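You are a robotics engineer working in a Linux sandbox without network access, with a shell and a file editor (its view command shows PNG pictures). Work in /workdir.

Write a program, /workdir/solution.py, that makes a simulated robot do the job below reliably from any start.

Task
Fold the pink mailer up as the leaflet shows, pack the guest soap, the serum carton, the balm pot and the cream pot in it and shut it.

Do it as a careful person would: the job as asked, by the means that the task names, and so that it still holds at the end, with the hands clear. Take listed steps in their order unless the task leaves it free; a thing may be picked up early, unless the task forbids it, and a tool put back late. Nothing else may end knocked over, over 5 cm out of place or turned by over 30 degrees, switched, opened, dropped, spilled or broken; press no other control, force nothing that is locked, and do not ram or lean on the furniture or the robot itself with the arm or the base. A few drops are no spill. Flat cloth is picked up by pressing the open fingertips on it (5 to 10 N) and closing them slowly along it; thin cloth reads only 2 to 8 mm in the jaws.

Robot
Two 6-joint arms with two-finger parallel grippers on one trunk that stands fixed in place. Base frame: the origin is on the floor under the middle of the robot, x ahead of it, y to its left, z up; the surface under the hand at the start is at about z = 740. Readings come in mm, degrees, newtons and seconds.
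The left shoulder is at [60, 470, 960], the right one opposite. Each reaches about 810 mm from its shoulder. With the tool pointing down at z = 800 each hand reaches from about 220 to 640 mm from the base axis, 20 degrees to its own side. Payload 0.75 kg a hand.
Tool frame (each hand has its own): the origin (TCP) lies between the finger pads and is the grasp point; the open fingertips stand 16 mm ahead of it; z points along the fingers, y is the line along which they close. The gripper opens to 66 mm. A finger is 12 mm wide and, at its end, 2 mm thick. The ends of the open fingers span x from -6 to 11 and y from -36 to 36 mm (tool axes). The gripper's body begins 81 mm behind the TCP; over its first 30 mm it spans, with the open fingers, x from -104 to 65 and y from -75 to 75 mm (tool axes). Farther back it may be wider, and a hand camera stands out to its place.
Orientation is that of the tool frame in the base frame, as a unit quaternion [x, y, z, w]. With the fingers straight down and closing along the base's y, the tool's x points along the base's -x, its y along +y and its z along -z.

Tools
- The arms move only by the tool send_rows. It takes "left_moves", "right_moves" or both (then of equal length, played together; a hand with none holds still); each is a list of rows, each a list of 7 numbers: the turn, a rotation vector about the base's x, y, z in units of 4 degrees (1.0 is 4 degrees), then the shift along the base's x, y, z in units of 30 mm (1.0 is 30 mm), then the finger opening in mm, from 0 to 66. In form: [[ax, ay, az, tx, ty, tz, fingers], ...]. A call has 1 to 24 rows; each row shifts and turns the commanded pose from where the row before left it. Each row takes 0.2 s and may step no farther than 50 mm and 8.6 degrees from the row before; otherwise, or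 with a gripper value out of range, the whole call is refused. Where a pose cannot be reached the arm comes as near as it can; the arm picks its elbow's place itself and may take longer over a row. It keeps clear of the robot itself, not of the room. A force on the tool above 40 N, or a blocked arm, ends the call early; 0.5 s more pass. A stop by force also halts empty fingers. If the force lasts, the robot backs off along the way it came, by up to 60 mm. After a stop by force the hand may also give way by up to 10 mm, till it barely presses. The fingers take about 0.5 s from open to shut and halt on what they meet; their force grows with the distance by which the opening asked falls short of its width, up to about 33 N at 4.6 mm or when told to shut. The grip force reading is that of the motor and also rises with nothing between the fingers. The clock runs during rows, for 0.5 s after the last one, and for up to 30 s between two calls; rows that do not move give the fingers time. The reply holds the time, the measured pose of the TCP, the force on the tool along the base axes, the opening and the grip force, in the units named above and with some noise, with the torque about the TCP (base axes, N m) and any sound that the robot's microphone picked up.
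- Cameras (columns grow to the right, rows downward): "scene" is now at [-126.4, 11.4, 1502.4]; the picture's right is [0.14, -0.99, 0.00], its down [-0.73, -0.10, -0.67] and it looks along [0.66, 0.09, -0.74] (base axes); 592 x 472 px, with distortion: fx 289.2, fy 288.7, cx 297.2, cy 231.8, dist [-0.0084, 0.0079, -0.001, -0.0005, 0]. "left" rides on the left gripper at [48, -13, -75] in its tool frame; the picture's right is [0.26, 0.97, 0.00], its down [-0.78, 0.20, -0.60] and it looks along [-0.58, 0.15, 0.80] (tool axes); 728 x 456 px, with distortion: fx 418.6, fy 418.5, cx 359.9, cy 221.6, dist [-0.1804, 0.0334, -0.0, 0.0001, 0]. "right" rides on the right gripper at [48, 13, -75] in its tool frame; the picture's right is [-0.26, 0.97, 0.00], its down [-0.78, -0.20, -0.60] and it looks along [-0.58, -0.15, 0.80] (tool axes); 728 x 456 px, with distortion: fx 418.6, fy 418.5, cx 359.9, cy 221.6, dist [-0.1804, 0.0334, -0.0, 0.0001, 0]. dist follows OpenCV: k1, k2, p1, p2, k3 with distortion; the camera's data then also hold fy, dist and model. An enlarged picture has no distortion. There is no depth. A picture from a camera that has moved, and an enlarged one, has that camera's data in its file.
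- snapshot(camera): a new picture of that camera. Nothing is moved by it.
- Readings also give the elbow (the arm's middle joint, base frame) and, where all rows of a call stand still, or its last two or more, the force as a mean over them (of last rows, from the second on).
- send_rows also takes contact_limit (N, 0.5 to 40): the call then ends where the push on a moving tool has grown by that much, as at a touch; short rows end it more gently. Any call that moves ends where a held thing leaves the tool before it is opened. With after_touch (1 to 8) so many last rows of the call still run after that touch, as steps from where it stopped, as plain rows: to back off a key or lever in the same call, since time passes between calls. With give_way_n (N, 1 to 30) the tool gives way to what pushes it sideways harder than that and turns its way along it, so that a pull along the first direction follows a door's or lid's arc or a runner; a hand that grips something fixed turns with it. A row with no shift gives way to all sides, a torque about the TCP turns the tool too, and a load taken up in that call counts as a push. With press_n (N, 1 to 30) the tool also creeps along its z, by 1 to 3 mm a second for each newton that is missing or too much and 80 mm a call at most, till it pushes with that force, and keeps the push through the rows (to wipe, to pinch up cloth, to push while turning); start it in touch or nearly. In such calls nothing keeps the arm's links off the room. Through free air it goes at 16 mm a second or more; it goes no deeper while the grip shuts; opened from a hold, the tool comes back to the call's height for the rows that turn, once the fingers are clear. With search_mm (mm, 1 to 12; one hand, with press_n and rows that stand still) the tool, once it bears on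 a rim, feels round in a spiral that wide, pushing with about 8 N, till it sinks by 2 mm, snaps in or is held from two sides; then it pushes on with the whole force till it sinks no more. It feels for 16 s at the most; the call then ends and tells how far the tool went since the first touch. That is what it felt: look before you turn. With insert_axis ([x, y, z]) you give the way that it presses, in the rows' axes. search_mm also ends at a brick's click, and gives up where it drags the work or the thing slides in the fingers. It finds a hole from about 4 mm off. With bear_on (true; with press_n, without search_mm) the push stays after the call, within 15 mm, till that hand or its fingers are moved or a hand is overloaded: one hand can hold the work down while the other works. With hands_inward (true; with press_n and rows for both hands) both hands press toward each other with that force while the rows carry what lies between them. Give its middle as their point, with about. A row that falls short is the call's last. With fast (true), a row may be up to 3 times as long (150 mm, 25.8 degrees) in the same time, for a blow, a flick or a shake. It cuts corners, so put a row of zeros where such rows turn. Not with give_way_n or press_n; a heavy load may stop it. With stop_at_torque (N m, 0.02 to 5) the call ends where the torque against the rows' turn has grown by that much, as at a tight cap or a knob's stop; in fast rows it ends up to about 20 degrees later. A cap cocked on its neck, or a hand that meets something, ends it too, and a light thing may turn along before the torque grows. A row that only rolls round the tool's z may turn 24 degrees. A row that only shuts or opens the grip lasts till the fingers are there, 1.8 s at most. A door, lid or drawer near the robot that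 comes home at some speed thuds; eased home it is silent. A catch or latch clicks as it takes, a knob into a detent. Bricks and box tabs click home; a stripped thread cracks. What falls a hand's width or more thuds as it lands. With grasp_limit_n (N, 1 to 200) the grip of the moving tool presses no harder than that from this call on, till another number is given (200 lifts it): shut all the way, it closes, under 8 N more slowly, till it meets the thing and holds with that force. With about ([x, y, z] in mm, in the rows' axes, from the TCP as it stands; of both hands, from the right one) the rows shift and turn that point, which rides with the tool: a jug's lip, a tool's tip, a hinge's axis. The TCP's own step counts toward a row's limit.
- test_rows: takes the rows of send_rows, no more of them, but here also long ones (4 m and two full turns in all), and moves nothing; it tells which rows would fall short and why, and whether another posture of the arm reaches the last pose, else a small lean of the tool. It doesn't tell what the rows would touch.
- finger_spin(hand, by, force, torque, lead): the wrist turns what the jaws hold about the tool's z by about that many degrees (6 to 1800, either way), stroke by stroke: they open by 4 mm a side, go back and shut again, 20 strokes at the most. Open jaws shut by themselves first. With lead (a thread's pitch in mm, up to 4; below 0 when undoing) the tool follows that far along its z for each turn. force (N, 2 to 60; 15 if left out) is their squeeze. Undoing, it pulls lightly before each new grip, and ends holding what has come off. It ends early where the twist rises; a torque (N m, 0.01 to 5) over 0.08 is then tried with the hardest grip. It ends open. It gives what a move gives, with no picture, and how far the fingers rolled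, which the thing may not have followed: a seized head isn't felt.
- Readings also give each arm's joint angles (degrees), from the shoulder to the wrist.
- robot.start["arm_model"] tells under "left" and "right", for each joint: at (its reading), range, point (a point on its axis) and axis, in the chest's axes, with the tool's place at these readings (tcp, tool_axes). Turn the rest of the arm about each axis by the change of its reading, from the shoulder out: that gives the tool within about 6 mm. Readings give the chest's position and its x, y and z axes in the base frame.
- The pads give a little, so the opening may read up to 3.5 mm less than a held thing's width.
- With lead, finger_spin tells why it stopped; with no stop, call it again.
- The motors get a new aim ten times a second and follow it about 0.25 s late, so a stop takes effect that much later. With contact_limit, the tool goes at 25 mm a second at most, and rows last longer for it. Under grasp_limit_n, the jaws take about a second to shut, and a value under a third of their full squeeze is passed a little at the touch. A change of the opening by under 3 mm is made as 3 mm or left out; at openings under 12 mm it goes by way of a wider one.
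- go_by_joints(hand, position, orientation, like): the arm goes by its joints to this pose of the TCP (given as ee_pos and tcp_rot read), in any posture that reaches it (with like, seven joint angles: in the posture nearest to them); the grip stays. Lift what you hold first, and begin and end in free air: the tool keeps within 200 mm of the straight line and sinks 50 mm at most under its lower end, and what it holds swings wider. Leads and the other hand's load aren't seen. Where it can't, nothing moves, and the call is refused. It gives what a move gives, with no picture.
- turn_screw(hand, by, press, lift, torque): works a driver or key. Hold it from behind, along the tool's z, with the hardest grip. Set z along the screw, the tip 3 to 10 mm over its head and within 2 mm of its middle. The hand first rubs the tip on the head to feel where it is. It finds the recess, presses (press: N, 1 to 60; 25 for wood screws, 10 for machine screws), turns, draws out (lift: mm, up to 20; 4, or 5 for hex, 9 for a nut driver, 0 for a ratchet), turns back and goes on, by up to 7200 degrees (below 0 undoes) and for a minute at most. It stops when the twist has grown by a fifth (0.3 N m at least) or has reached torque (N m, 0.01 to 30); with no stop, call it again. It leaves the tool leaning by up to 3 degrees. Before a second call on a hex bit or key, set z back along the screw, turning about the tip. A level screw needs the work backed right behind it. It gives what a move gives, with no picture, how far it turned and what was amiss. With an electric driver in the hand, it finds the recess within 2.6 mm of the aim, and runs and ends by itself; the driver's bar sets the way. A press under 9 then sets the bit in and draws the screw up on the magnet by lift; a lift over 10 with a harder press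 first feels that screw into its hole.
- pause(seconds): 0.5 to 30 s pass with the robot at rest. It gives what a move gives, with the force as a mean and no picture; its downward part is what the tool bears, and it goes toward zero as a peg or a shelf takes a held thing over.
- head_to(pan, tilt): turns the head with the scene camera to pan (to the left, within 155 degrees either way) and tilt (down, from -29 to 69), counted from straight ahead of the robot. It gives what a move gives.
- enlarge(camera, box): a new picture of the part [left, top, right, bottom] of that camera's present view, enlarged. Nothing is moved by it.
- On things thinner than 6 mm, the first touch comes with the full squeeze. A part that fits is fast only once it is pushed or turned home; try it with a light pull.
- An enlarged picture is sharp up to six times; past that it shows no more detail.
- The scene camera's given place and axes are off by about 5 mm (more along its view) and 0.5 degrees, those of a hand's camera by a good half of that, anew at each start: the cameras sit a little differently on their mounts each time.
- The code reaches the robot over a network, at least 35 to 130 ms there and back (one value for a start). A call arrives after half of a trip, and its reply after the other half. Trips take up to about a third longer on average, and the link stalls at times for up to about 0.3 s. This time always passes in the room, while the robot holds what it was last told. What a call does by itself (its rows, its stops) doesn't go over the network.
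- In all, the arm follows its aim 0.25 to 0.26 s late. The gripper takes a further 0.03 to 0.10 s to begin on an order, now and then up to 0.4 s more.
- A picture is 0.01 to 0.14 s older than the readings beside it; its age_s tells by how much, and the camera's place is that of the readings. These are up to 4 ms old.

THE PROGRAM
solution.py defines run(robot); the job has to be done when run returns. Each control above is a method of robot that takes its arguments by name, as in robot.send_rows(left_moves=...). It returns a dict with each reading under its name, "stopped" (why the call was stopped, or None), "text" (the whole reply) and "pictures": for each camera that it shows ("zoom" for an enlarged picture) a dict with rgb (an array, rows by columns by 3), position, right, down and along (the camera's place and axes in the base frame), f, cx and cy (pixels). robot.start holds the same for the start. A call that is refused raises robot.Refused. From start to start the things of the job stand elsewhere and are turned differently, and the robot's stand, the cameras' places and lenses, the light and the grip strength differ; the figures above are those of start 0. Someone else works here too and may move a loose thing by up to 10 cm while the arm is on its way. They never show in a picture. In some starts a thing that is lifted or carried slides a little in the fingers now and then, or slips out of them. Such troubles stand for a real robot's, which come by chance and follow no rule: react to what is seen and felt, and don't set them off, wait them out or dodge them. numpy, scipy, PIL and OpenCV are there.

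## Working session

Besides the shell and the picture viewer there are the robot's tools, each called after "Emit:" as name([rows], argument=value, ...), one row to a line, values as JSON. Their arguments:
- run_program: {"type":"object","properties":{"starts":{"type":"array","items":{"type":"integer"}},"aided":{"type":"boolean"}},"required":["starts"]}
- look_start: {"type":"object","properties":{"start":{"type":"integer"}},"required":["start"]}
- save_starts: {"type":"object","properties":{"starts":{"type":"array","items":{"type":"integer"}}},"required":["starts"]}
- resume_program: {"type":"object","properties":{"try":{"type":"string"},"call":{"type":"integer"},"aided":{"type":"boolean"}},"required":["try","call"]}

Start 0 reads:
time: 0.0
left_ee_pos: [311.8, 332.4, 1007.6]
left_tcp_rot: [0.001, 1.0, 0.004, -0.009]
left_ft_force: [-0.4, -0.1, 0.1]
left_torque: [-0.05, -0.04, 0.02]
left_finger_gap: 66.1
left_grip_force: 0.1
left_joint angles: [28.6, -11.9, 0.0, 113.2, 0.0, 79.9, 28.5]
left_elbow: [57.2, 472.1, 1265.9]
right_ee_pos: [286.4, -20.4, 1053.2]
right_tcp_rot: [-0.004, 1.0, -0.01, -0.005]
right_ft_force: [-0.5, -0.3, 0.0]
right_torque: [0.01, 0.02, -0.02]
right_finger_gap: 66.1
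right_grip_force: 0.1
right_joint angles: [63.2, 34.5, 0.0, 40.2, 0.1, 106.7, 62.7]
right_elbow: [158.9, -274.9, 1174.3]
chest position: [0.0, 0.1, 960.1]
chest axes: [[1.0, -0.0004, 0.0], [0.0004, 1.0, 0.0], [0.0, 0.0, 1.0]]
head pan, tilt: [8.0, 47.8]
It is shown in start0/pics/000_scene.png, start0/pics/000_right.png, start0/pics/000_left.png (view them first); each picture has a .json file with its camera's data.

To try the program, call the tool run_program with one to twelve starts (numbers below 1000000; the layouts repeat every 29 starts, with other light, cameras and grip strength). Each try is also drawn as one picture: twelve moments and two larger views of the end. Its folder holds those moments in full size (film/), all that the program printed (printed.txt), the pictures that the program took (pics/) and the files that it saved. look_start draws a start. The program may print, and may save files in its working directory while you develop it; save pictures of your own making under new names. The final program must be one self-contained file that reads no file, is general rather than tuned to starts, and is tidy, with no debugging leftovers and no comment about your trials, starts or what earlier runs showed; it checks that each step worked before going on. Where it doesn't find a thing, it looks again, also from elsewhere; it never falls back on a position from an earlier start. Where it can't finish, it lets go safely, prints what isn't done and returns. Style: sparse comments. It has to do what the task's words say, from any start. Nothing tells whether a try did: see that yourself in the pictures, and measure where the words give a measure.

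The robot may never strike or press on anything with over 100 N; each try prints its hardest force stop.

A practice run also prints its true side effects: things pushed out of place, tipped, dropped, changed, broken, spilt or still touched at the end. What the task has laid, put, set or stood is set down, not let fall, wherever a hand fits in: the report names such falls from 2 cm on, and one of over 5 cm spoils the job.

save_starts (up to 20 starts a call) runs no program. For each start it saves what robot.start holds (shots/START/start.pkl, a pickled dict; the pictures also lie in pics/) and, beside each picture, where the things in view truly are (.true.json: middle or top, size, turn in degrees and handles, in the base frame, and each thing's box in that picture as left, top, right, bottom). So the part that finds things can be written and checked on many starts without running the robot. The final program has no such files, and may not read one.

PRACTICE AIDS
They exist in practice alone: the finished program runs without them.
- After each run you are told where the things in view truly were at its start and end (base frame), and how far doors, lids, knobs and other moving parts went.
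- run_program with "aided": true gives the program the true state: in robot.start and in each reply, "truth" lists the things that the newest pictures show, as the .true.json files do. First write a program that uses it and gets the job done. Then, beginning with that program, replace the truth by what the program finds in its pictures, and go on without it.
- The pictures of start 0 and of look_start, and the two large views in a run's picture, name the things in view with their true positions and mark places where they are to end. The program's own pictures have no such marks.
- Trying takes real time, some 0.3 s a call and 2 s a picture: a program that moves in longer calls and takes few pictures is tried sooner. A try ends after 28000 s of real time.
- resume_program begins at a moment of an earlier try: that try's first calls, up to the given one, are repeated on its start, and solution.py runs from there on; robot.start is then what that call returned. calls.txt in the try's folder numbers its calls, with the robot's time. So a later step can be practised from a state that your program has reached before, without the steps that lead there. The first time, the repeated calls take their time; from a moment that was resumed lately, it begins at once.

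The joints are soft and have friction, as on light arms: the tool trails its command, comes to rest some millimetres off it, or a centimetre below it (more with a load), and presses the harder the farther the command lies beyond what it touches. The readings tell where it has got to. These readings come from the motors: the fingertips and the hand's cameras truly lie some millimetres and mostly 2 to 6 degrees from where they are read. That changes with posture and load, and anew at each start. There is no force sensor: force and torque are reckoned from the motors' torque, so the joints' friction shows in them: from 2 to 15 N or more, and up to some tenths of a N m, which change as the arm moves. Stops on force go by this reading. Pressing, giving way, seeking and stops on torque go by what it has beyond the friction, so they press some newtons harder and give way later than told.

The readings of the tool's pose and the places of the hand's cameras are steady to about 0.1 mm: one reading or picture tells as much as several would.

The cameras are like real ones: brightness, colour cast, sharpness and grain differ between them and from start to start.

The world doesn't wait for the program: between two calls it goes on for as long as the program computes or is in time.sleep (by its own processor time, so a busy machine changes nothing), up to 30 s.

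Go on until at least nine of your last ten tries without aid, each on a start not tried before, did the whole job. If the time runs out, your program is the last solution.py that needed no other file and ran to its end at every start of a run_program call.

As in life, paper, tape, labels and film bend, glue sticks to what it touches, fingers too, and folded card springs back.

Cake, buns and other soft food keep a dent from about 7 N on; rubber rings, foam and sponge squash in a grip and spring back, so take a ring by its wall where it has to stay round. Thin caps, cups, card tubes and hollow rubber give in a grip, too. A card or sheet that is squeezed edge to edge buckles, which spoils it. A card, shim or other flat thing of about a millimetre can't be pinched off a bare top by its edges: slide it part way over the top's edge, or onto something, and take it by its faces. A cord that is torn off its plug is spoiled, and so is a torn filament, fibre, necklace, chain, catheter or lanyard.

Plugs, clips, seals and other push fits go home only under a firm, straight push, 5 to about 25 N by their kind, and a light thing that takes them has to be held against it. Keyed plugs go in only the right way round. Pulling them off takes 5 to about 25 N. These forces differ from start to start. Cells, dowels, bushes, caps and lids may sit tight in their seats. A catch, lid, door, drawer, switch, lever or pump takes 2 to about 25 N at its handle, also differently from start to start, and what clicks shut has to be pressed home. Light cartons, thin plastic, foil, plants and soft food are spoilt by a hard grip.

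```bash
cd /workdir; ls -laR . | head -50; cat start0/pics/*.json; nproc; free -g; python3 -V; pip list 2>/dev/null
```

```text
.:
total 16
drwxr-xr-x  4 agent agent 4096 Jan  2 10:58 .
drwxr-xr-x 22 root  root  4096 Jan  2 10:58 ..
drwxr-xr-x  2 agent agent 4096 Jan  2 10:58 pics
drwxr-xr-x  3 agent agent 4096 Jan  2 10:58 start0

./pics:
total 8
drwxr-xr-x 2 agent agent 4096 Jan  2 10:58 .
drwxr-xr-x 4 agent agent 4096 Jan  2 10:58 ..

./start0:
total 12
drwxr-xr-x 3 agent agent 4096 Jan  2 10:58 .
drwxr-xr-x 4 agent agent 4096 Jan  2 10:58 ..
drwxr-xr-x 2 agent agent 4096 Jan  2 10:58 pics

./start0/pics:
total 1392
drwxr-xr-x 2 agent agent   4096 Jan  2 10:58 .
drwxr-xr-x 3 agent agent   4096 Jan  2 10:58 ..
-rw-r--r-- 1 agent agent    271 Jan  1  1970 000_left.json
-rw-r--r-- 1 agent agent 429223 Jan  1  1970 000_left.png
-rw-r--r-- 1 agent agent    273 Jan  1  1970 000_right.json
-rw-r--r-- 1 agent agent 500157 Jan  1  1970 000_right.png
-rw-r--r-- 1 agent agent    275 Jan  1  1970 000_scene.json
-rw-r--r-- 1 agent agent 467360 Jan  1  1970 000_scene.png
{"position": [263.9, 319.0, 1083.0], "right": [-0.2529, 0.9674, 0.0134], "down": [0.7867, 0.1976, 0.5849], "along": [0.5632, 0.1585, -0.811], "f": 418.6, "cx": 359.9, "cy": 221.6, "fy": 418.5, "dist": [-0.1804, 0.0334, -0.0, 0.0001, 0], "model": "radial", "age_s": 0.048}{"position": [237.7, -6.5, 1128.9], "right": [0.2486, 0.9683, -0.0229], "down": [0.7838, -0.1872, 0.5921], "along": [0.5691, -0.1652, -0.8056], "f": 418.6, "cx": 359.9, "cy": 221.6, "fy": 418.5, "dist": [-0.1804, 0.0334, -0.0, 0.0001, 0], "model": "radial", "age_s": 0.027}{"position": [-126.4, 11.4, 1502.4], "right": [0.1392, -0.9903, 0.0], "down": [-0.7339, -0.1031, -0.6714], "along": [0.6648, 0.0934, -0.7411], "f": 289.2, "cx": 297.2, "cy": 231.8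, "fy": 288.7, "dist": [-0.0084, 0.0079, -0.001, -0.0005, 0], "model": "radial", "age_s": 0.026}2
               total        used        free      shared  buff/cache   available
Mem:               3           0           3           0           0           3
Swap:              0           0           0
Python 3.13.15
```

View /workdir/start0/pics/000_scene.png

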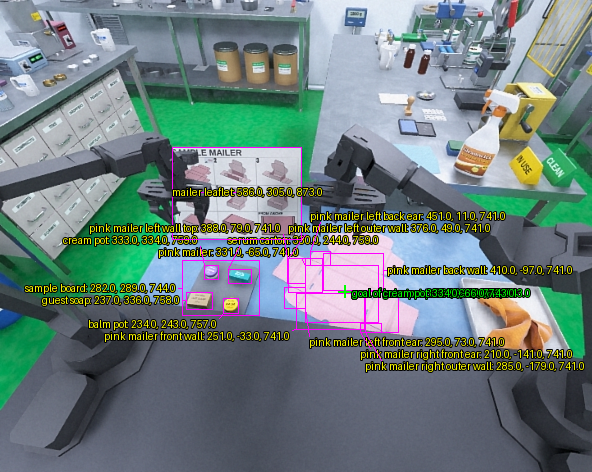

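View /workdir/start0/pics/000_right.png

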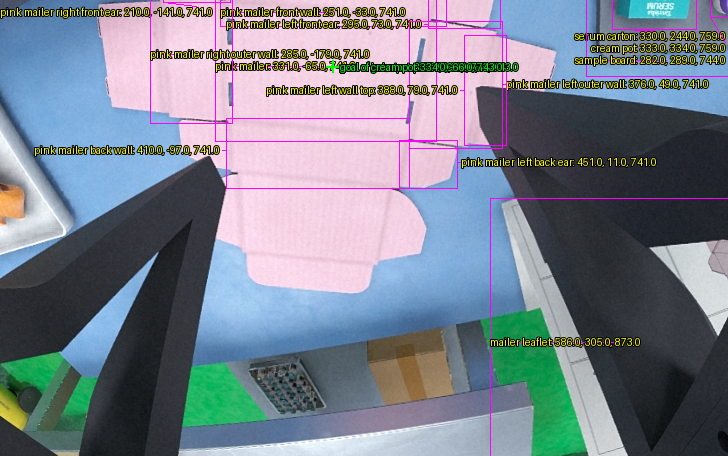

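View /workdir/start0/pics/000_left.png

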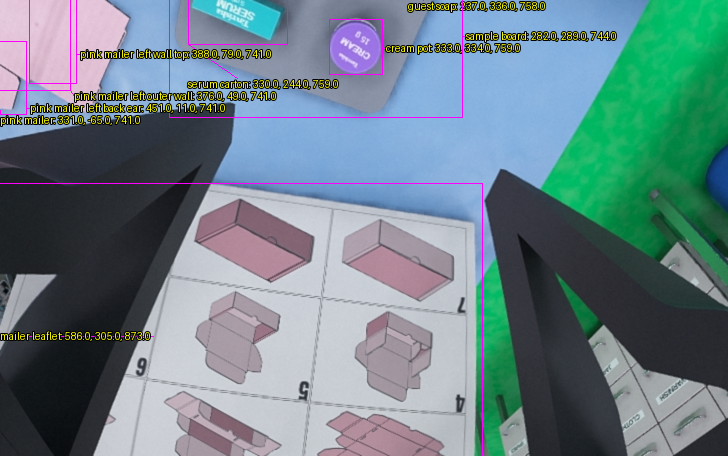

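Emit:
save_starts(starts=[0,1,2,3,4,5,6,7,8,9,10,11,12,13,14,15,16,17,18,19])

```text
shots/0: start.pkl, pics/000_scene.true.json, pics/000_right.true.json, pics/000_left.true.json
shots/1: start.pkl, pics/000_scene.true.json, pics/000_right.true.json, pics/000_left.true.json
shots/2: start.pkl, pics/000_scene.true.json, pics/000_right.true.json, pics/000_left.true.json
shots/3: start.pkl, pics/000_scene.true.json, pics/000_right.true.json, pics/000_left.true.json
shots/4: start.pkl, pics/000_scene.true.json, pics/000_right.true.json, pics/000_left.true.json
shots/5: start.pkl, pics/000_scene.true.json, pics/000_right.true.json, pics/000_left.true.json
shots/6: start.pkl, pics/000_scene.true.json, pics/000_right.true.json, pics/000_left.true.json
shots/7: start.pkl, pics/000_scene.true.json, pics/000_right.true.json, pics/000_left.true.json
shots/8: start.pkl, pics/000_scene.true.json, pics/000_right.true.json, pics/000_left.true.json
shots/9: start.pkl, pics/000_scene.true.json, pics/000_right.true.json, pics/000_left.true.json
shots/10: start.pkl, pics/000_scene.true.json, pics/000_right.true.json, pics/000_left.true.json
shots/11: start.pkl, pics/000_scene.true.json, pics/000_right.true.json, pics/000_left.true.json
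shots/12: start.pkl, pics/000_scene.true.json, pics/000_right.true.json, pics/000_left.true.json
shots/13: start.pkl, pics/000_scene.true.json, pics/000_right.true.json, pics/000_left.true.json
shots/14: start.pkl, pics/000_scene.true.json, pics/000_right.true.json, pics/000_left.true.json
shots/15: start.pkl, pics/000_scene.true.json, pics/000_right.true.json, pics/000_left.true.json
shots/16: start.pkl, pics/000_scene.true.json, pics/000_right.true.json, pics/000_left.true.json
shots/17: start.pkl, pics/000_scene.true.json, pics/000_right.true.json, pics/000_left.true.json
shots/18: start.pkl, pics/000_scene.true.json, pics/000_right.true.json, pics/000_left.true.json
shots/19: start.pkl, pics/000_scene.true.json, pics/000_right.true.json, pics/000_left.true.json
```

```bash
cd /workdir; ls -R shots | head -30; cat shots/0/pics/*scene.true.json; python3 -c "
import numpy, scipy, cv2, PIL; print(numpy.__version__, scipy.__version__, cv2.__version__, PIL.__version__)
import pickle
s=pickle.load(open('shots/0/start.pkl','rb'))
for k,v in s.items():
    if k!='pictures': print(k, v)
"; python3 -c "import matplotlib"; python3 -c "import mujoco"
```

```text
shots:
0
1
10
11
12
13
14
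15
16
17
18
19
2
3
4
5
6
7
8
9

shots/0:
pics
start.pkl

shots/0/pics:
000_left.json
000_left.png
000_left.true.json
{"time_s": 0.0, "things": [{"name": "pink mailer", "centre": [331.0, -65.0, 741.0], "size": [186.0, 113.0, 3.0], "yaw": -112.0, "tilt": 0, "foot_top_z": [740.0, 743.0], "box": [305, 265, 378, 322]}, {"name": "guest soap", "centre": [237.0, 336.0, 758.0], "size": [58.0, 38.0, 20.0], "yaw": -89.0, "tilt": 0, "foot_top_z": [748.0, 768.0], "box": [186, 292, 212, 309]}, {"name": "pink mailer inside", "top": [334.0, -66.0, 743.0], "size": [142.0, 86.0], "yaw": -112.0}, {"name": "serum carton", "centre": [330.0, 244.0, 759.0], "size": [62.0, 22.0, 22.0], "yaw": -98.0, "tilt": 0, "foot_top_z": [748.0, 770.0], "box": [228, 269, 251, 283]}, {"name": "balm pot", "centre": [234.0, 243.0, 757.0], "size": [40.0, 40.0, 18.0], "yaw": -83.0, "tilt": 0, "foot_top_z": [748.0, 766.0], "box": [223, 298, 238, 313]}, {"name": "cream pot", "centre": [333.0, 334.0, 759.0], "size": [38.0, 38.0, 22.0], "yaw": -105.0, "tilt": 0, "foot_top_z": [748.0, 770.0], "box": [204, 265, 218, 279]}, {"name": "sample board", "centre": [282.0, 289.0, 744.0], "size": [180.0, 200.0, 8.0], "yaw": -93.0, "tilt": 0, "foot_top_z": [740.0, 748.0], "box": [182, 260, 259, 315]}, {"name": "pink mailer front wall", "centre": [251.0, -33.0, 741.0], "moves": "turns", "axis": [0.37, 0.93, 0.0], "pivot": [278.0, -44.0, 741.0], "now": 0.0, "shut_open": [90.0, 0.0], "box": [296, 293, 364, 329]}, {"name": "mailer leaflet", "centre": [586.0, 305.0, 873.0], "size": [420.0, 193.0, 265.0], "yaw": -83.0, "tilt": 0, "foot_top_z": [740.0, 1005.0], "box": [172, 147, 301, 239]}, {"name": "pink mailer left front ear", "centre": [295.0, 73.0, 741.0], "handles": [[306.0, 90.0, 741.0]], "moves": "turns", "axis": [0.93, -0.37, 0.0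], "pivot": [284.0, 50.0, 741.0], "now": -0.0, "shut_open": [90.0, 0.0], "box": [284, 287, 305, 308]}, {"name": "pink mailer left outer wall", "centre": [376.0, 49.0, 741.0], "moves": "turns", "axis": [0.93, -0.37, 0.0], "pivot": [365.0, 22.0, 741.0], "now": -0.0, "shut_open": [90.0, 0.0], "box": [288, 258, 322, 292]}, {"name": "pink mailer right front ear", "centre": [210.0, -141.0, 741.0], "handles": [[206.0, -160.0, 741.0]], "moves": "turns", "axis": [-0.93, 0.37, 0.0], "pivot": [217.0, -117.0, 741.0], "now": -0.0, "shut_open": [90.0, 0.0], "box": [360, 323, 381, 332]}, {"name": "pink mailer left wall top", "centre": [388.0, 79.0, 741.0], "moves": "turns", "axis": [0.93, -0.37, 0.0], "pivot": [387.0, 76.0, 741.0], "now": 0.0, "shut_open": [90.0, 0.0], "box": [287, 258, 305, 283]}, {"name": "pink mailer back wall", "centre": [410.0, -97.0, 741.0], "moves": "turns", "axis": [-0.37, -0.93, 0.0], "pivot": [383.0, -86.0, 741.0], "now": -0.0, "shut_open": [90.0, 0.0], "box": [323, 253, 383, 290]}, {"name": "pink mailer right outer wall", "centre": [285.0, -179.0, 741.0], "moves": "turns", "axis": [-0.93, 0.37, 0.0], "pivot": [296.0, -152.0, 741.0], "now": -0.0, "shut_open": [90.0, 0.0], "box": [365, 291, 398, 332]}, {"name": "pink mailer left back ear", "centre": [451.0, 11.0, 741.0], "handles": [[455.0, 30.0, 741.0]], "moves": "turns", "axis": [0.93, -0.37, 0.0], "pivot": [444.0, -13.0, 741.0], "now": 0.0, "shut_open": [90.0, 0.0], "box": [310, 251, 330, 265]}]}2.3.5 1.16.1 4.12.0 12.3.0
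stopped None
text time: 0.0
left_ee_pos: [311.8, 332.4, 1007.6]
left_tcp_rot: [0.001, 1.0, 0.004, -0.009]
left_ft_force: [-0.4, -0.1, 0.1]
left_torque: [-0.05, -0.04, 0.02]
left_finger_gap: 66.1
left_grip_force: 0.1
left_joint angles: [28.6, -11.9, 0.0, 113.2, 0.0, 79.9, 28.5]
left_elbow: [57.2, 472.1, 1265.9]
right_ee_pos: [286.4, -20.4, 1053.2]
right_tcp_rot: [-0.004, 1.0, -0.01, -0.005]
right_ft_force: [-0.5, -0.3, 0.0]
right_torque: [0.01, 0.02, -0.02]
right_finger_gap: 66.1
right_grip_force: 0.1
right_joint angles: [63.2, 34.5, 0.0, 40.2, 0.1, 106.7, 62.7]
right_elbow: [158.9, -274.9, 1174.3]
chest position: [0.0, 0.1, 960.1]
chest axes: [[1.0, -0.0004, 0.0], [0.0004, 1.0, 0.0], [0.0, 0.0, 1.0]]
head pan, tilt: [8.0, 47.8]
time 0.0
left_ee_pos [311.8, 332.4, 1007.6]
left_tcp_rot [0.001, 1.0, 0.004, -0.009]
left_ft_force [-0.4, -0.1, 0.1]
left_torque [-0.05, -0.04, 0.02]
left_finger_gap 66.1
left_grip_force 0.1
left_joint angles [28.6, -11.9, 0.0, 113.2, 0.0, 79.9, 28.5]
left_elbow [57.2, 472.1, 1265.9]
right_ee_pos [286.4, -20.4, 1053.2]
right_tcp_rot [-0.004, 1.0, -0.01, -0.005]
right_ft_force [-0.5, -0.3, 0.0]
right_torque [0.01, 0.02, -0.02]
right_finger_gap 66.1
right_grip_force 0.1
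right_joint angles [63.2, 34.5, 0.0, 40.2, 0.1, 106.7, 62.7]
right_elbow [158.9, -274.9, 1174.3]
chest position [0.0, 0.1, 960.1]
chest axes [[1.0, -0.0004, 0.0], [0.0004, 1.0, 0.0], [0.0, 0.0, 1.0]]
head pan, tilt [8.0, 47.8]
arm_model {'left': {'at': [28.63, -11.88, 0.01, 113.15, 0.05, 79.9, 28.45], 'range': [[-175.0, 175.0], [-104.0, 70.0], [0.0, 0.0], [2.0, 178.0], [-175.0, 175.0], [-105.0, 126.0], [-175.0, 175.0]], 'point': [[60.0, 470.0, -48.1], [60.0, 470.0, 0.0], [60.0, 470.0, 0.0], [56.9, 471.7, 305.8], [229.1, 377.7, 266.7], [315.2, 330.7, 247.2], [313.2, 331.6, 142.5]], 'axis': [[0.0, 0.0, -1.0], [0.4792, 0.8777, 0.0], [0.0, 0.0, 0.0], [0.4792, 0.8777, 0.0], [-0.8608, 0.47, 0.1954], [0.4791, 0.8778, -0.0008], [0.0183, -0.0091, 0.9998]], 'slides': [False, False, False, False, False, False, False], 'tcp': [311.6, 332.5, 47.5], 'tool_axes': [[-0.9998, 0.0021, 0.0175], [0.0023, 1.0, 0.0091], [-0.0175, 0.0091, -0.9998]]}, 'right': {'at': [63.23, 34.49, 0.0, 40.2, 0.07, 106.68, 62.73], 'range': [[-175.0, 175.0], [-104.0, 70.0], [0.0, 0.0], [2.0, 178.0], [-175.0, 175.0], [-105.0, 126.0], [-175.0, 175.0]], 'point': [[60.0, -470.0, -48.0], [60.0, -470.0, 0.0], [60.0, -470.0, 0.0], [158.6, -274.5, 213.6], [245.5, -102.3, 266.4], [288.9, -16.2, 292.8], [287.7, -18.4, 188.1]], 'axis': [[0.0, 0.0, 1.0], [-0.8928, 0.4504, 0.0], [0.0, 0.0, 0.0], [-0.8928, 0.4504, 0.0], [0.4344, 0.8611, 0.2641], [-0.893, 0.4501, 0.0013], [-0.0119, -0.0208, -0.9997]], 'slides': [False, False, False, False, False, False, False], 'tcp': [286.6, -20.3, 93.1], 'tool_axes': [[-0.9999, -0.0082, 0.0112], [-0.0085, 0.9998, -0.0207], [-0.0111, -0.0208, -0.9997]]}}Traceback (most recent call last):
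  File "<string>", line 1, in <module>
    import matplotlib
ModuleNotFoundError: No module named 'matplotlib'
```

```bash
cd /workdir; python3 -c "import mujoco; print(mujoco.__version__)"; python3 -c "
import importlib.metadata as m
print(sorted((d.metadata['Name'], d.version) for d in m.distributions()))"; python3 - <<'E'
import json,glob
for s in range(20):
    th={}
    for c in ['scene','left','right']:
        for t in json.load(open(f'shots/{s}/pics/000_{c}.true.json'))['things']:
            th[t['name']]=t
    print(s)
    for n in ['pink mailer','pink mailer inside','sample board','guest soap','serum carton','balm pot','cream pot','mailer leaflet']:
        t=th.get(n)
        if t: print('   ',n,t.get('centre',t.get('top')),t['size'],t['yaw'])
    print('    others',[n for n in th if not n.startswith('pink mailer') and n not in ['sample board','guest soap','serum carton','balm pot','cream pot','mailer leaflet']])
E
```

```text
3.10.0
[('PyOpenGL', '3.1.10'), ('absl-py', '2.2.2'), ('etils', '1.12.0'), ('fsspec', '2024.12.0'), ('glfw', '2.10.0'), ('importlib_resources', '6.4.4'), ('mujoco', '3.10.0'), ('numpy', '2.3.5'), ('opencv-python-headless', '4.12.0.88'), ('pillow', '12.3.0'), ('scipy', '1.16.1'), ('typing_extensions', '4.15.0'), ('zipp', '3.21.0')]
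0
    pink mailer [331.0, -65.0, 741.0] [186.0, 113.0, 3.0] -112.0
    pink mailer inside [334.0, -66.0, 743.0] [142.0, 86.0] -112.0
    sample board [282.0, 289.0, 744.0] [180.0, 200.0, 8.0] -93.0
    guest soap [237.0, 336.0, 758.0] [58.0, 38.0, 20.0] -89.0
    serum carton [330.0, 244.0, 759.0] [62.0, 22.0, 22.0] -98.0
    balm pot [234.0, 243.0, 757.0] [40.0, 40.0, 18.0] -83.0
    cream pot [333.0, 334.0, 759.0] [38.0, 38.0, 22.0] -105.0
    mailer leaflet [586.0, 305.0, 873.0] [420.0, 193.0, 265.0] -83.0
    others []
1
    pink mailer [284.0, -92.0, 741.0] [186.0, 113.0, 3.0] -72.0
    pink mailer inside [288.0, -91.0, 743.0] [142.0, 86.0] -72.0
    guest soap [330.0, 366.0, 758.0] [58.0, 38.0, 20.0] -91.0
    serum carton [420.0, 271.0, 759.0] [62.0, 22.0, 22.0] -100.0
    balm pot [324.0, 273.0, 757.0] [40.0, 40.0, 18.0] -85.0
    cream pot [426.0, 361.0, 759.0] [38.0, 38.0, 22.0] -107.0
    others []
2
    pink mailer [330.0, -135.0, 741.0] [186.0, 113.0, 3.0] -88.0
    pink mailer inside [334.0, -135.0, 743.0] [142.0, 86.0] -88.0
    guest soap [408.0, 217.0, 758.0] [58.0, 38.0, 20.0] 80.0
    serum carton [334.0, 325.0, 759.0] [62.0, 22.0, 22.0] 71.0
    balm pot [429.0, 307.0, 757.0] [40.0, 40.0, 18.0] 86.0
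    cream pot [314.0, 237.0, 759.0] [38.0, 38.0, 22.0] 64.0
    others []
3
    pink mailer [360.0, -47.0, 741.0] [186.0, 113.0, 3.0] -75.0
    pink mailer inside [364.0, -46.0, 743.0] [142.0, 86.0] -75.0
    guest soap [314.0, 436.0, 758.0] [58.0, 38.0, 20.0] -95.0
    serum carton [396.0, 335.0, 759.0] [62.0, 22.0, 22.0] -104.0
    balm pot [301.0, 344.0, 757.0] [40.0, 40.0, 18.0] -89.0
    cream pot [409.0, 424.0, 759.0] [38.0, 38.0, 22.0] -111.0
    others []
4
    pink mailer [333.0, -45.0, 741.0] [186.0, 113.0, 3.0] -89.0
    pink mailer inside [337.0, -45.0, 743.0] [142.0, 86.0] -89.0
    guest soap [359.0, 366.0, 758.0] [58.0, 38.0, 20.0] 179.0
    serum carton [263.0, 277.0, 759.0] [62.0, 22.0, 22.0] 170.0
    balm pot [266.0, 373.0, 757.0] [40.0, 40.0, 18.0] -175.0
    cream pot [353.0, 270.0, 759.0] [38.0, 38.0, 22.0] 163.0
    mailer leaflet [562.0, 364.0, 873.0] [420.0, 193.0, 265.0] -96.0
    others []
5
    pink mailer [420.0, -138.0, 741.0] [186.0, 113.0, 3.0] -128.0
    pink mailer inside [423.0, -140.0, 743.0] [142.0, 86.0] -128.0
    guest soap [429.0, 227.0, 758.0] [58.0, 38.0, 20.0] 4.0
    serum carton [516.0, 325.0, 759.0] [62.0, 22.0, 22.0] -5.0
    balm pot [522.0, 229.0, 757.0] [40.0, 40.0, 18.0] 10.0
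    cream pot [426.0, 323.0, 759.0] [38.0, 38.0, 22.0] -12.0
    others []
6
    pink mailer [320.0, -144.0, 741.0] [186.0, 113.0, 3.0] -104.0
    pink mailer inside [324.0, -145.0, 743.0] [142.0, 86.0] -104.0
    sample board [392.0, 284.0, 744.0] [180.0, 200.0, 8.0] -38.0
    guest soap [327.0, 274.0, 758.0] [58.0, 38.0, 20.0] -34.0
    serum carton [456.0, 299.0, 759.0] [62.0, 22.0, 22.0] -43.0
    balm pot [402.0, 219.0, 757.0] [40.0, 40.0, 18.0] -28.0
    cream pot [383.0, 352.0, 759.0] [38.0, 38.0, 22.0] -50.0
    mailer leaflet [650.0, 275.0, 873.0] [420.0, 193.0, 265.0] -90.0
    others []
7
    pink mailer [313.0, -15.0, 741.0] [186.0, 113.0, 3.0] -106.0
    pink mailer inside [317.0, -16.0, 743.0] [142.0, 86.0] -106.0
    sample board [307.0, 358.0, 744.0] [180.0, 200.0, 8.0] 73.0
    guest soap [340.0, 302.0, 758.0] [58.0, 38.0, 20.0] 77.0
    serum carton [271.0, 413.0, 759.0] [62.0, 22.0, 22.0] 68.0
    balm pot [365.0, 391.0, 757.0] [40.0, 40.0, 18.0] 83.0
    cream pot [247.0, 326.0, 759.0] [38.0, 38.0, 22.0] 61.0
    mailer leaflet [591.0, 363.0, 873.0] [420.0, 193.0, 265.0] -91.0
    others []
8
    pink mailer [256.0, -89.0, 741.0] [186.0, 113.0, 3.0] -73.0
    pink mailer inside [260.0, -88.0, 743.0] [142.0, 86.0] -73.0
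    guest soap [362.0, 343.0, 758.0] [58.0, 38.0, 20.0] 150.0
    serum carton [235.0, 309.0, 759.0] [62.0, 22.0, 22.0] 141.0
    balm pot [283.0, 392.0, 757.0] [40.0, 40.0, 18.0] 156.0
    cream pot [311.0, 261.0, 759.0] [38.0, 38.0, 22.0] 134.0
    others []
9
    pink mailer [356.0, -55.0, 741.0] [186.0, 113.0, 3.0] -103.0
    pink mailer inside [360.0, -55.0, 743.0] [142.0, 86.0] -103.0
    guest soap [429.0, 332.0, 758.0] [58.0, 38.0, 20.0] 93.0
    serum carton [332.0, 420.0, 759.0] [62.0, 22.0, 22.0] 84.0
    balm pot [428.0, 425.0, 757.0] [40.0, 40.0, 18.0] 99.0
    cream pot [333.0, 330.0, 759.0] [38.0, 38.0, 22.0] 77.0
    others []
10
    pink mailer [440.0, -250.0, 741.0] [186.0, 113.0, 3.0] -117.0
    pink mailer inside [443.0, -251.0, 743.0] [142.0, 86.0] -117.0
    sample board [502.0, 212.0, 744.0] [180.0, 200.0, 8.0] 93.0
    guest soap [552.0, 170.0, 758.0] [58.0, 38.0, 20.0] 97.0
    serum carton [450.0, 252.0, 759.0] [62.0, 22.0, 22.0] 88.0
    balm pot [545.0, 263.0, 757.0] [40.0, 40.0, 18.0] 103.0
    cream pot [456.0, 162.0, 759.0] [38.0, 38.0, 22.0] 81.0
    others []
11
    pink mailer [330.0, -57.0, 741.0] [186.0, 113.0, 3.0] -98.0
    pink mailer inside [334.0, -58.0, 743.0] [142.0, 86.0] -98.0
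    guest soap [335.0, 347.0, 758.0] [58.0, 38.0, 20.0] 1.0
    serum carton [427.0, 440.0, 759.0] [62.0, 22.0, 22.0] -8.0
    balm pot [428.0, 344.0, 757.0] [40.0, 40.0, 18.0] 7.0
    cream pot [337.0, 443.0, 759.0] [38.0, 38.0, 22.0] -15.0
    others []
12
    pink mailer [277.0, -18.0, 741.0] [186.0, 113.0, 3.0] -76.0
    pink mailer inside [281.0, -17.0, 743.0] [142.0, 86.0] -76.0
    guest soap [265.0, 372.0, 758.0] [58.0, 38.0, 20.0] -35.0
    serum carton [394.0, 393.0, 759.0] [62.0, 22.0, 22.0] -44.0
    balm pot [338.0, 314.0, 757.0] [40.0, 40.0, 18.0] -29.0
    cream pot [323.0, 448.0, 759.0] [38.0, 38.0, 22.0] -51.0
    others []
13
    pink mailer [333.0, -95.0, 741.0] [186.0, 113.0, 3.0] -110.0
    pink mailer inside [337.0, -96.0, 743.0] [142.0, 86.0] -110.0
    sample board [315.0, 382.0, 744.0] [180.0, 200.0, 8.0] -157.0
    guest soap [337.0, 444.0, 758.0] [58.0, 38.0, 20.0] -153.0
    serum carton [296.0, 319.0, 759.0] [62.0, 22.0, 22.0] -162.0
    balm pot [252.0, 405.0, 757.0] [40.0, 40.0, 18.0] -147.0
    cream pot [378.0, 357.0, 759.0] [38.0, 38.0, 22.0] -169.0
    mailer leaflet [592.0, 295.0, 873.0] [420.0, 193.0, 265.0] -90.0
    others []
14
    pink mailer [331.0, -92.0, 741.0] [186.0, 113.0, 3.0] -65.0
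    pink mailer inside [335.0, -91.0, 743.0] [142.0, 86.0] -65.0
    sample board [397.0, 384.0, 744.0] [180.0, 200.0, 8.0] -143.0
    guest soap [404.0, 449.0, 758.0] [58.0, 38.0, 20.0] -139.0
    serum carton [393.0, 318.0, 759.0] [62.0, 22.0, 22.0] -148.0
    balm pot [331.0, 392.0, 757.0] [40.0, 40.0, 18.0] -133.0
    cream pot [464.0, 374.0, 759.0] [38.0, 38.0, 22.0] -155.0
    others []
15
    pink mailer [303.0, -82.0, 741.0] [186.0, 113.0, 3.0] -95.0
    pink mailer inside [307.0, -82.0, 743.0] [142.0, 86.0] -95.0
    guest soap [312.0, 438.0, 758.0] [58.0, 38.0, 20.0] -104.0
    serum carton [378.0, 325.0, 759.0] [62.0, 22.0, 22.0] -113.0
    balm pot [285.0, 349.0, 757.0] [40.0, 40.0, 18.0] -98.0
    cream pot [404.0, 411.0, 759.0] [38.0, 38.0, 22.0] -120.0
    others []
16
    pink mailer [277.0, -99.0, 741.0] [186.0, 113.0, 3.0] -107.0
    pink mailer inside [281.0, -100.0, 743.0] [142.0, 86.0] -107.0
    sample board [368.0, 336.0, 744.0] [180.0, 200.0, 8.0] 11.0
    guest soap [333.0, 280.0, 758.0] [58.0, 38.0, 20.0] 15.0
    serum carton [400.0, 393.0, 759.0] [62.0, 22.0, 22.0] 6.0
    balm pot [424.0, 300.0, 757.0] [40.0, 40.0, 18.0] 21.0
    cream pot [312.0, 374.0, 759.0] [38.0, 38.0, 22.0] -1.0
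    others []
17
    pink mailer [421.0, -128.0, 741.0] [186.0, 113.0, 3.0] -121.0
    pink mailer inside [424.0, -130.0, 743.0] [142.0, 86.0] -121.0
    sample board [455.0, 335.0, 744.0] [180.0, 200.0, 8.0] 130.0
    guest soap [521.0, 331.0, 758.0] [58.0, 38.0, 20.0] 134.0
    serum carton [390.0, 335.0, 759.0] [62.0, 22.0, 22.0] 125.0
    balm pot [460.0, 401.0, 757.0] [40.0, 40.0, 18.0] 140.0
    cream pot [449.0, 267.0, 759.0] [38.0, 38.0, 22.0] 118.0
    others []
18
    pink mailer [367.0, -97.0, 741.0] [186.0, 113.0, 3.0] -98.0
    pink mailer inside [371.0, -97.0, 743.0] [142.0, 86.0] -98.0
    sample board [396.0, 320.0, 744.0] [180.0, 200.0, 8.0] 129.0
    guest soap [462.0, 315.0, 758.0] [58.0, 38.0, 20.0] 133.0
    serum carton [331.0, 322.0, 759.0] [62.0, 22.0, 22.0] 124.0
    balm pot [402.0, 386.0, 757.0] [40.0, 40.0, 18.0] 139.0
    cream pot [389.0, 253.0, 759.0] [38.0, 38.0, 22.0] 117.0
    mailer leaflet [650.0, 275.0, 873.0] [420.0, 193.0, 265.0] -90.0
    others []
19
    pink mailer [359.0, -59.0, 741.0] [186.0, 113.0, 3.0] -83.0
    pink mailer inside [363.0, -58.0, 743.0] [142.0, 86.0] -83.0
    sample board [389.0, 368.0, 744.0] [180.0, 200.0, 8.0] -168.0
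    guest soap [423.0, 424.0, 758.0] [58.0, 38.0, 20.0] -164.0
    serum carton [358.0, 311.0, 759.0] [62.0, 22.0, 22.0] -173.0
    balm pot [333.0, 403.0, 757.0] [40.0, 40.0, 18.0] -158.0
    cream pot [446.0, 331.0, 759.0] [38.0, 38.0, 22.0] 180.0
    others []
```

Emit:
save_starts(starts=[20,21,22,23,24,25,26,27,28])

```text
shots/20: start.pkl, pics/000_scene.true.json, pics/000_right.true.json, pics/000_left.true.json
shots/21: start.pkl, pics/000_scene.true.json, pics/000_right.true.json, pics/000_left.true.json
shots/22: start.pkl, pics/000_scene.true.json, pics/000_right.true.json, pics/000_left.true.json
shots/23: start.pkl, pics/000_scene.true.json, pics/000_right.true.json, pics/000_left.true.json
shots/24: start.pkl, pics/000_scene.true.json, pics/000_right.true.json, pics/000_left.true.json
shots/25: start.pkl, pics/000_scene.true.json, pics/000_right.true.json, pics/000_left.true.json
shots/26: start.pkl, pics/000_scene.true.json, pics/000_right.true.json, pics/000_left.true.json
shots/27: start.pkl, pics/000_scene.true.json, pics/000_right.true.json, pics/000_left.true.json
shots/28: start.pkl, pics/000_scene.true.json, pics/000_right.true.json, pics/000_left.true.json
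```

```bash
cd /workdir; mkdir -p tmp; python3 - <<'E'
import cv2, numpy as np, json, pickle
ims=[]
for s in range(29):
    im=cv2.imread(f'shots/{s}/pics/000_scene.png')
    im=cv2.resize(im,(444,354),interpolation=cv2.INTER_AREA)
    cv2.putText(im,str(s),(5,25),0,0.9,(0,0,255),2)
    ims.append(im)
ims.append(np.zeros_like(ims[0]))
ims+= [np.zeros_like(ims[0])]*6
for k in range(3):
    g=np.vstack([np.hstack(ims[k*12+r*4:k*12+r*4+4]) for r in range(3)])
    cv2.imwrite(f'tmp/grid{k}.png',g)
for s in range(20,29):
    th={}
    for c in ['scene','left','right']:
        for t in json.load(open(f'shots/{s}/pics/000_{c}.true.json'))['things']:
            th[t['name']]=t
    print(s)
    for n in ['pink mailer','sample board','guest soap','serum carton','balm pot','cream pot','mailer leaflet']:
        t=th.get(n)
        if t: print('   ',n,t.get('centre',t.get('top')),t['size'],t['yaw'])
for s in range(29):
    st=pickle.load(open(f'shots/{s}/start.pkl','rb'))
    print(s, st['left_ee_pos'], st['right_ee_pos'], st['head pan, tilt'], st['pictures']['scene']['position'], st['pictures']['scene']['f'], st['pictures']['left']['f'], st['arm_model']['left']['point'][0], st['chest position'])
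E
```

```text
20
    pink mailer [411.0, -124.0, 741.0] [186.0, 113.0, 3.0] -116.0
    sample board [429.0, 246.0, 744.0] [180.0, 200.0, 8.0] -102.0
    guest soap [392.0, 300.0, 758.0] [58.0, 38.0, 20.0] -98.0
    serum carton [469.0, 194.0, 759.0] [62.0, 22.0, 22.0] -107.0
    balm pot [374.0, 209.0, 757.0] [40.0, 40.0, 18.0] -92.0
    cream pot [486.0, 283.0, 759.0] [38.0, 38.0, 22.0] -114.0
21
    pink mailer [387.0, -92.0, 741.0] [186.0, 113.0, 3.0] -108.0
    guest soap [513.0, 326.0, 758.0] [58.0, 38.0, 20.0] 162.0
    serum carton [396.0, 268.0, 759.0] [62.0, 22.0, 22.0] 153.0
    balm pot [426.0, 359.0, 757.0] [40.0, 40.0, 18.0] 168.0
    cream pot [481.0, 236.0, 759.0] [38.0, 38.0, 22.0] 146.0
22
    pink mailer [312.0, -99.0, 741.0] [186.0, 113.0, 3.0] -75.0
    sample board [377.0, 303.0, 744.0] [180.0, 200.0, 8.0] -99.0
    guest soap [336.0, 355.0, 758.0] [58.0, 38.0, 20.0] -95.0
    serum carton [420.0, 254.0, 759.0] [62.0, 22.0, 22.0] -104.0
    balm pot [324.0, 263.0, 757.0] [40.0, 40.0, 18.0] -89.0
    cream pot [432.0, 343.0, 759.0] [38.0, 38.0, 22.0] -111.0
23
    pink mailer [351.0, -99.0, 741.0] [186.0, 113.0, 3.0] -110.0
    sample board [348.0, 382.0, 744.0] [180.0, 200.0, 8.0] -16.0
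    guest soap [292.0, 347.0, 758.0] [58.0, 38.0, 20.0] -12.0
    serum carton [402.0, 418.0, 759.0] [62.0, 22.0, 22.0] -21.0
    balm pot [382.0, 324.0, 757.0] [40.0, 40.0, 18.0] -6.0
    cream pot [315.0, 441.0, 759.0] [38.0, 38.0, 22.0] -28.0
24
    pink mailer [257.0, -28.0, 741.0] [186.0, 113.0, 3.0] -62.0
    guest soap [352.0, 307.0, 758.0] [58.0, 38.0, 20.0] 2.0
    serum carton [441.0, 403.0, 759.0] [62.0, 22.0, 22.0] -7.0
    balm pot [445.0, 307.0, 757.0] [40.0, 40.0, 18.0] 8.0
    cream pot [351.0, 403.0, 759.0] [38.0, 38.0, 22.0] -14.0
25
    pink mailer [368.0, -130.0, 741.0] [186.0, 113.0, 3.0] -115.0
    sample board [419.0, 256.0, 744.0] [180.0, 200.0, 8.0] 16.0
    guest soap [389.0, 197.0, 758.0] [58.0, 38.0, 20.0] 20.0
    serum carton [446.0, 316.0, 759.0] [62.0, 22.0, 22.0] 11.0
    balm pot [478.0, 225.0, 757.0] [40.0, 40.0, 18.0] 26.0
    cream pot [360.0, 289.0, 759.0] [38.0, 38.0, 22.0] 4.0
26
    pink mailer [401.0, -234.0, 741.0] [186.0, 113.0, 3.0] -93.0
    sample board [487.0, 230.0, 744.0] [180.0, 200.0, 8.0] 176.0
    guest soap [536.0, 275.0, 758.0] [58.0, 38.0, 20.0] 180.0
    serum carton [442.0, 183.0, 759.0] [62.0, 22.0, 22.0] 171.0
    balm pot [443.0, 279.0, 757.0] [40.0, 40.0, 18.0] -174.0
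    cream pot [532.0, 179.0, 759.0] [38.0, 38.0, 22.0] 164.0
27
    pink mailer [371.0, -96.0, 741.0] [186.0, 113.0, 3.0] -111.0
    sample board [445.0, 332.0, 744.0] [180.0, 200.0, 8.0] -106.0
    guest soap [410.0, 388.0, 758.0] [58.0, 38.0, 20.0] -102.0
    serum carton [481.0, 278.0, 759.0] [62.0, 22.0, 22.0] -111.0
    balm pot [387.0, 298.0, 757.0] [40.0, 40.0, 18.0] -96.0
    cream pot [504.0, 365.0, 759.0] [38.0, 38.0, 22.0] -118.0
    mailer leaflet [691.0, 286.0, 873.0] [420.0, 193.0, 265.0] -89.0
28
    pink mailer [437.0, -247.0, 741.0] [186.0, 113.0, 3.0] -103.0
    guest soap [567.0, 224.0, 758.0] [58.0, 38.0, 20.0] 166.0
    serum carton [455.0, 157.0, 759.0] [62.0, 22.0, 22.0] 157.0
    balm pot [478.0, 250.0, 757.0] [40.0, 40.0, 18.0] 172.0
    cream pot [541.0, 132.0, 759.0] [38.0, 38.0, 22.0] 150.0
0 [311.8, 332.4, 1007.6] [286.4, -20.4, 1053.2] [8.0, 47.8] [-126.4   11.4 1502.4] 289.2 418.6 [60.0, 470.0, -48.1] [0.0, 0.1, 960.1]
1 [357.2, 366.3, 1065.8] [286.1, 9.4, 981.0] [14.0, 59.8] [-140.4   16.6 1486.7] 279.7 418.6 [60.0, 470.0, -48.0] [-0.0, 0.1, 960.0]
2 [444.1, 384.1, 1038.0] [285.3, -30.5, 943.3] [15.1, 66.0] [-148.2   15.9 1479.8] 233.1 418.6 [60.0, 470.0, -48.0] [-0.1, 0.1, 959.9]
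3 [333.8, 402.6, 1057.9] [280.9, 52.0, 941.4] [11.1, 50.6] [-129.8   15.3 1498.5] 280.7 418.6 [60.0, 470.0, -48.1] [0.1, 0.2, 959.9]
4 [358.4, 435.8, 1002.2] [285.7, 7.4, 942.6] [11.7, 51.0] [-130.3   15.9 1498.1] 270.1 418.6 [60.0, 470.0, -48.1] [0.0, 0.2, 960.0]
5 [337.4, 247.4, 1061.8] [399.3, -115.4, 963.0] [-2.6, 59.1] [-137.6   -3.  1487.5] 245.6 418.6 [60.0, 470.0, -48.1] [-0.1, -0.1, 960.1]
6 [350.1, 286.0, 990.3] [348.7, -37.0, 1018.1] [16.2, 50.2] [-131.    22.  1499.1] 239.7 418.6 [60.0, 470.0, -48.0] [-0.0, 0.0, 959.8]
7 [385.4, 435.0, 991.8] [287.3, 4.6, 1048.6] [28.3, 62.4] [-149.3   31.2 1483.7] 287.5 418.6 [60.0, 470.0, -48.0] [-0.0, -0.0, 959.9]
8 [346.6, 482.7, 1003.2] [285.7, 8.9, 942.6] [-2.0, 63.6] [-143.1   -2.3 1482.4] 245.2 418.6 [60.0, 470.0, -48.1] [0.1, 0.1, 960.0]
9 [327.7, 457.6, 1046.4] [285.3, 8.1, 942.4] [21.8, 62.6] [-146.4   24.2 1483.4] 291.2 418.6 [60.0, 470.0, -48.0] [-0.0, -0.0, 959.8]
10 [372.7, 188.1, 966.1] [411.5, -207.4, 988.5] [-8.6, 61.4] [-141.    -9.9 1484.8] 287.1 418.6 [60.0, 470.0, -48.0] [-0.0, -0.1, 959.9]
11 [324.2, 339.4, 1061.8] [284.1, 31.9, 941.7] [5.3, 50.4] [-128.4    7.3 1499. ] 249.5 418.6 [60.0, 470.0, -48.1] [0.0, 0.1, 960.0]
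12 [322.2, 477.3, 1057.5] [284.6, 23.8, 942.0] [12.0, 56.5] [-136.1   15.1 1490.8] 296.3 418.6 [60.0, 470.0, -48.1] [-0.3, 0.1, 960.2]
13 [400.2, 435.9, 968.3] [282.1, 45.1, 941.8] [5.3, 51.2] [-129.2    7.2 1497.7] 298.2 418.6 [60.0, 470.0, -48.1] [0.1, 0.0, 959.9]
14 [364.7, 345.7, 1066.3] [286.0, 8.8, 974.9] [3.3, 49.1] [-127.1    4.8 1500.6] 303.7 418.6 [60.0, 470.0, -48.1] [0.0, 0.3, 960.1]
15 [320.9, 456.5, 1058.8] [285.1, 12.6, 941.7] [19.0, 55.4] [-137.3   24.1 1492.2] 293.4 418.6 [60.0, 470.0, -48.0] [-0.2, 0.1, 960.0]
16 [359.8, 473.1, 1031.7] [350.0, -11.2, 977.9] [16.6, 52.0] [-132.9   22.2 1496.7] 305.6 418.6 [60.0, 470.0, -48.0] [-0.2, 0.0, 960.2]
17 [335.1, 250.5, 1057.5] [347.7, -55.2, 1028.1] [14.1, 61.7] [-142.7   16.3 1484.4] 243.6 418.6 [60.0, 470.0, -48.0] [0.0, 0.1, 959.9]
18 [359.2, 375.8, 970.4] [287.2, -13.2, 1070.3] [7.0, 62.2] [-141.8    8.  1483.8] 264.9 418.6 [60.0, 470.0, -48.0] [-0.0, 0.0, 960.1]
19 [331.1, 351.8, 1045.3] [285.7, 7.2, 942.5] [22.7, 63.9] [-148.3   24.5 1482. ] 263.1 418.6 [60.0, 470.0, -48.0] [-0.0, -0.1, 960.0]
20 [429.0, 261.0, 1011.0] [347.7, -47.2, 994.2] [13.3, 50.4] [-130.2   18.2 1498.9] 302.0 418.6 [60.0, 470.0, -48.0] [-0.1, -0.0, 959.9]
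21 [421.6, 386.1, 1056.9] [348.2, -45.4, 995.5] [-3.5, 51.4] [-129.3   -4.8 1497.6] 246.8 418.6 [60.0, 470.0, -48.1] [0.1, -0.0, 960.1]
22 [337.8, 351.1, 974.5] [350.3, -13.7, 986.2] [9.3, 49.7] [-128.5   13.  1499.8] 242.2 418.6 [60.0, 470.0, -48.0] [0.0, -0.1, 959.9]
23 [345.6, 487.6, 999.4] [284.8, 25.8, 986.7] [13.2, 58.9] [-139.2   16.  1487.8] 299.9 418.6 [60.0, 470.0, -48.0] [0.1, -0.0, 959.9]
24 [348.0, 432.6, 1072.3] [285.8, 12.8, 988.7] [28.0, 56.5] [-143.    34.  1490.8] 249.8 418.6 [60.0, 470.0, -48.0] [-0.1, -0.0, 960.0]
25 [389.7, 304.9, 991.2] [348.8, -38.0, 982.5] [1.4, 64.0] [-142.2    1.6 1479.3] 258.1 418.6 [60.0, 470.0, -48.0] [0.0, -0.2, 960.0]
26 [361.4, 210.0, 970.9] [323.1, -142.6, 1041.2] [-2.2, 55.7] [-133.6   -2.9 1491.9] 310.7 418.6 [60.0, 470.0, -48.0] [-0.0, 0.1, 960.2]
27 [350.9, 331.5, 967.5] [286.7, -17.3, 1063.6] [20.6, 50.0] [-132.7   28.  1499.4] 264.9 418.6 [60.0, 470.0, -48.0] [-0.1, 0.1, 959.9]
28 [331.9, 122.2, 1046.7] [413.7, -210.0, 973.0] [-4.5, 57.9] [-136.3   -5.5 1489.1] 252.4 418.6 [60.0, 470.0, -48.0] [0.2, 0.2, 960.0]
```

View /workdir/tmp/grid0.png

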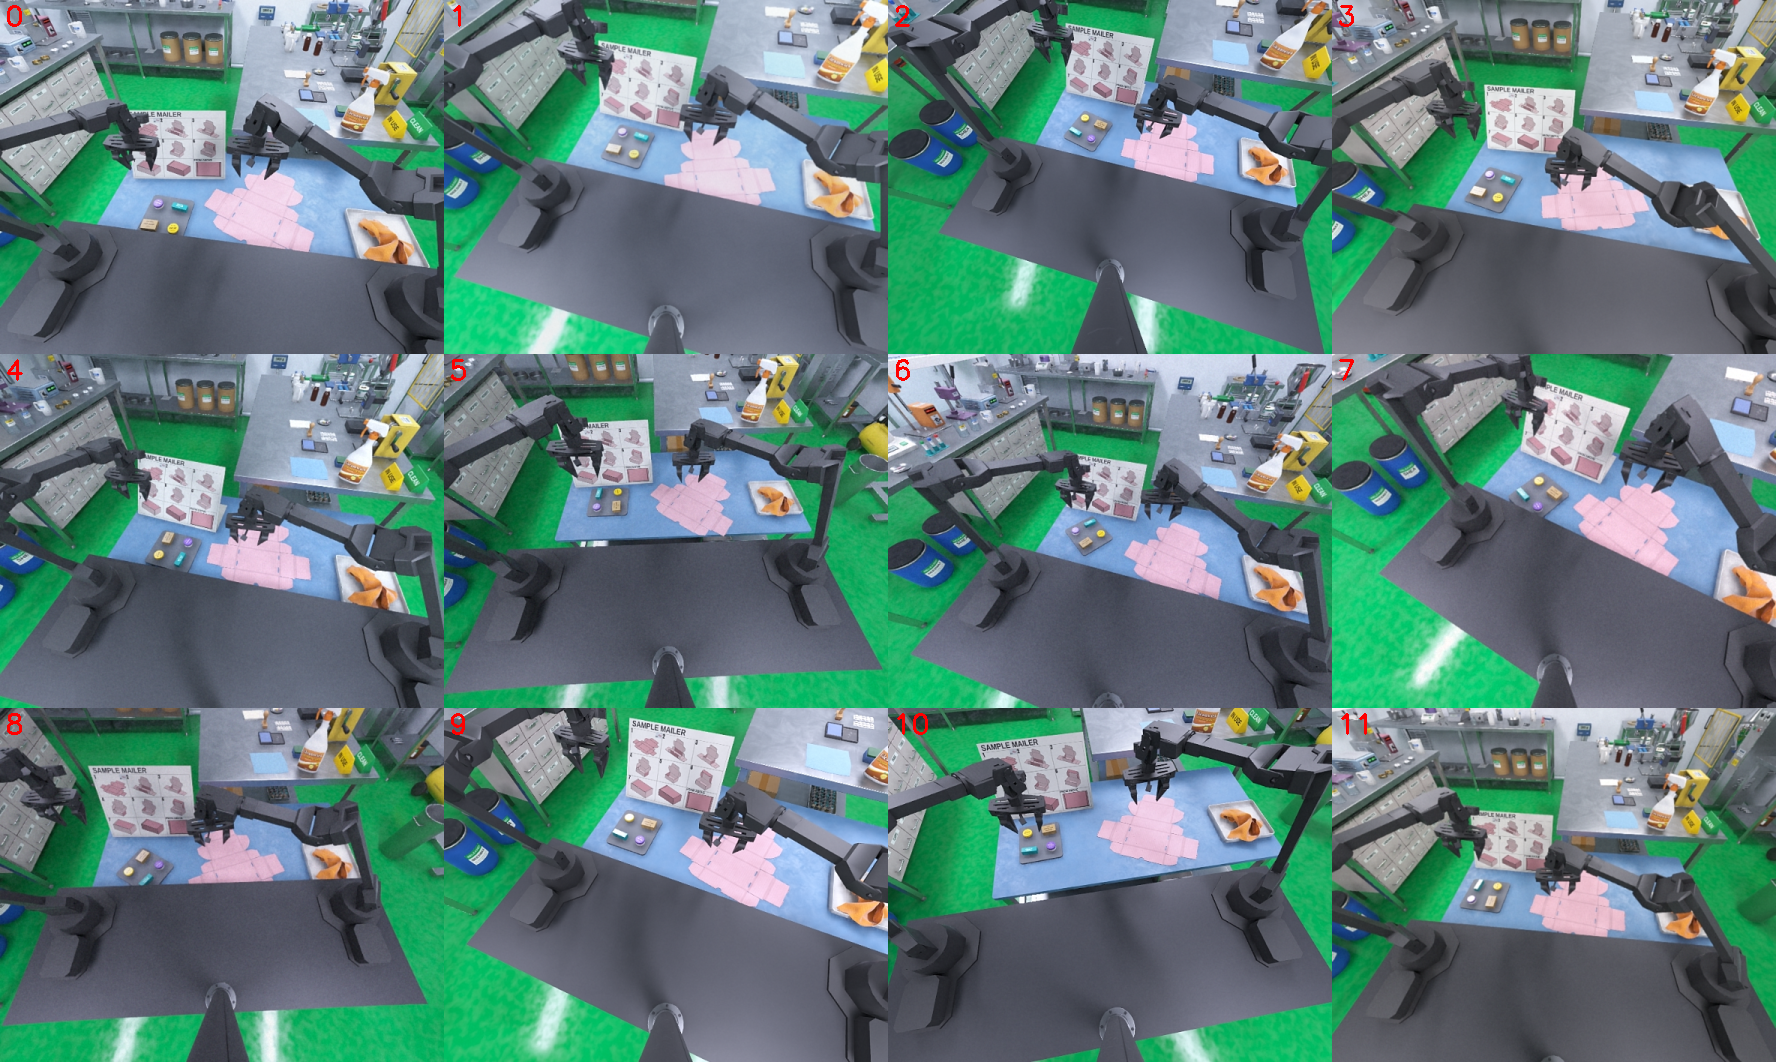

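```bash
cd /workdir; cat > solution.py <<'E'
import numpy as np, cv2, json
def run(robot):
    print(robot.start.get('truth'))
    r=robot.send_rows(left_moves=[[0,0,0,0,1,0.2,66]]*8, right_moves=[[0,0,0,0,-1,0,66]]*8)
    print(r['text'])
    print(r.keys(), r['pictures'].keys())
    r=robot.snapshot(camera='scene')
    r=robot.enlarge(camera='scene',box=[165,140,310,250])
    print(r['text']); print({k:(v if k!='rgb' else v.shape) for k,v in r['pictures']['zoom'].items()})
    for b in ([170,145,240,200],[230,145,305,200],[170,190,240,245],[230,190,305,245]):
        r=robot.enlarge(camera='scene',box=b)
    r=robot.enlarge(camera='scene',box=[265,220,425,345])
    r=robot.enlarge(camera='scene',box=[170,245,270,325])
    print(r.get('truth'))
E
```

```text
(no output)
```

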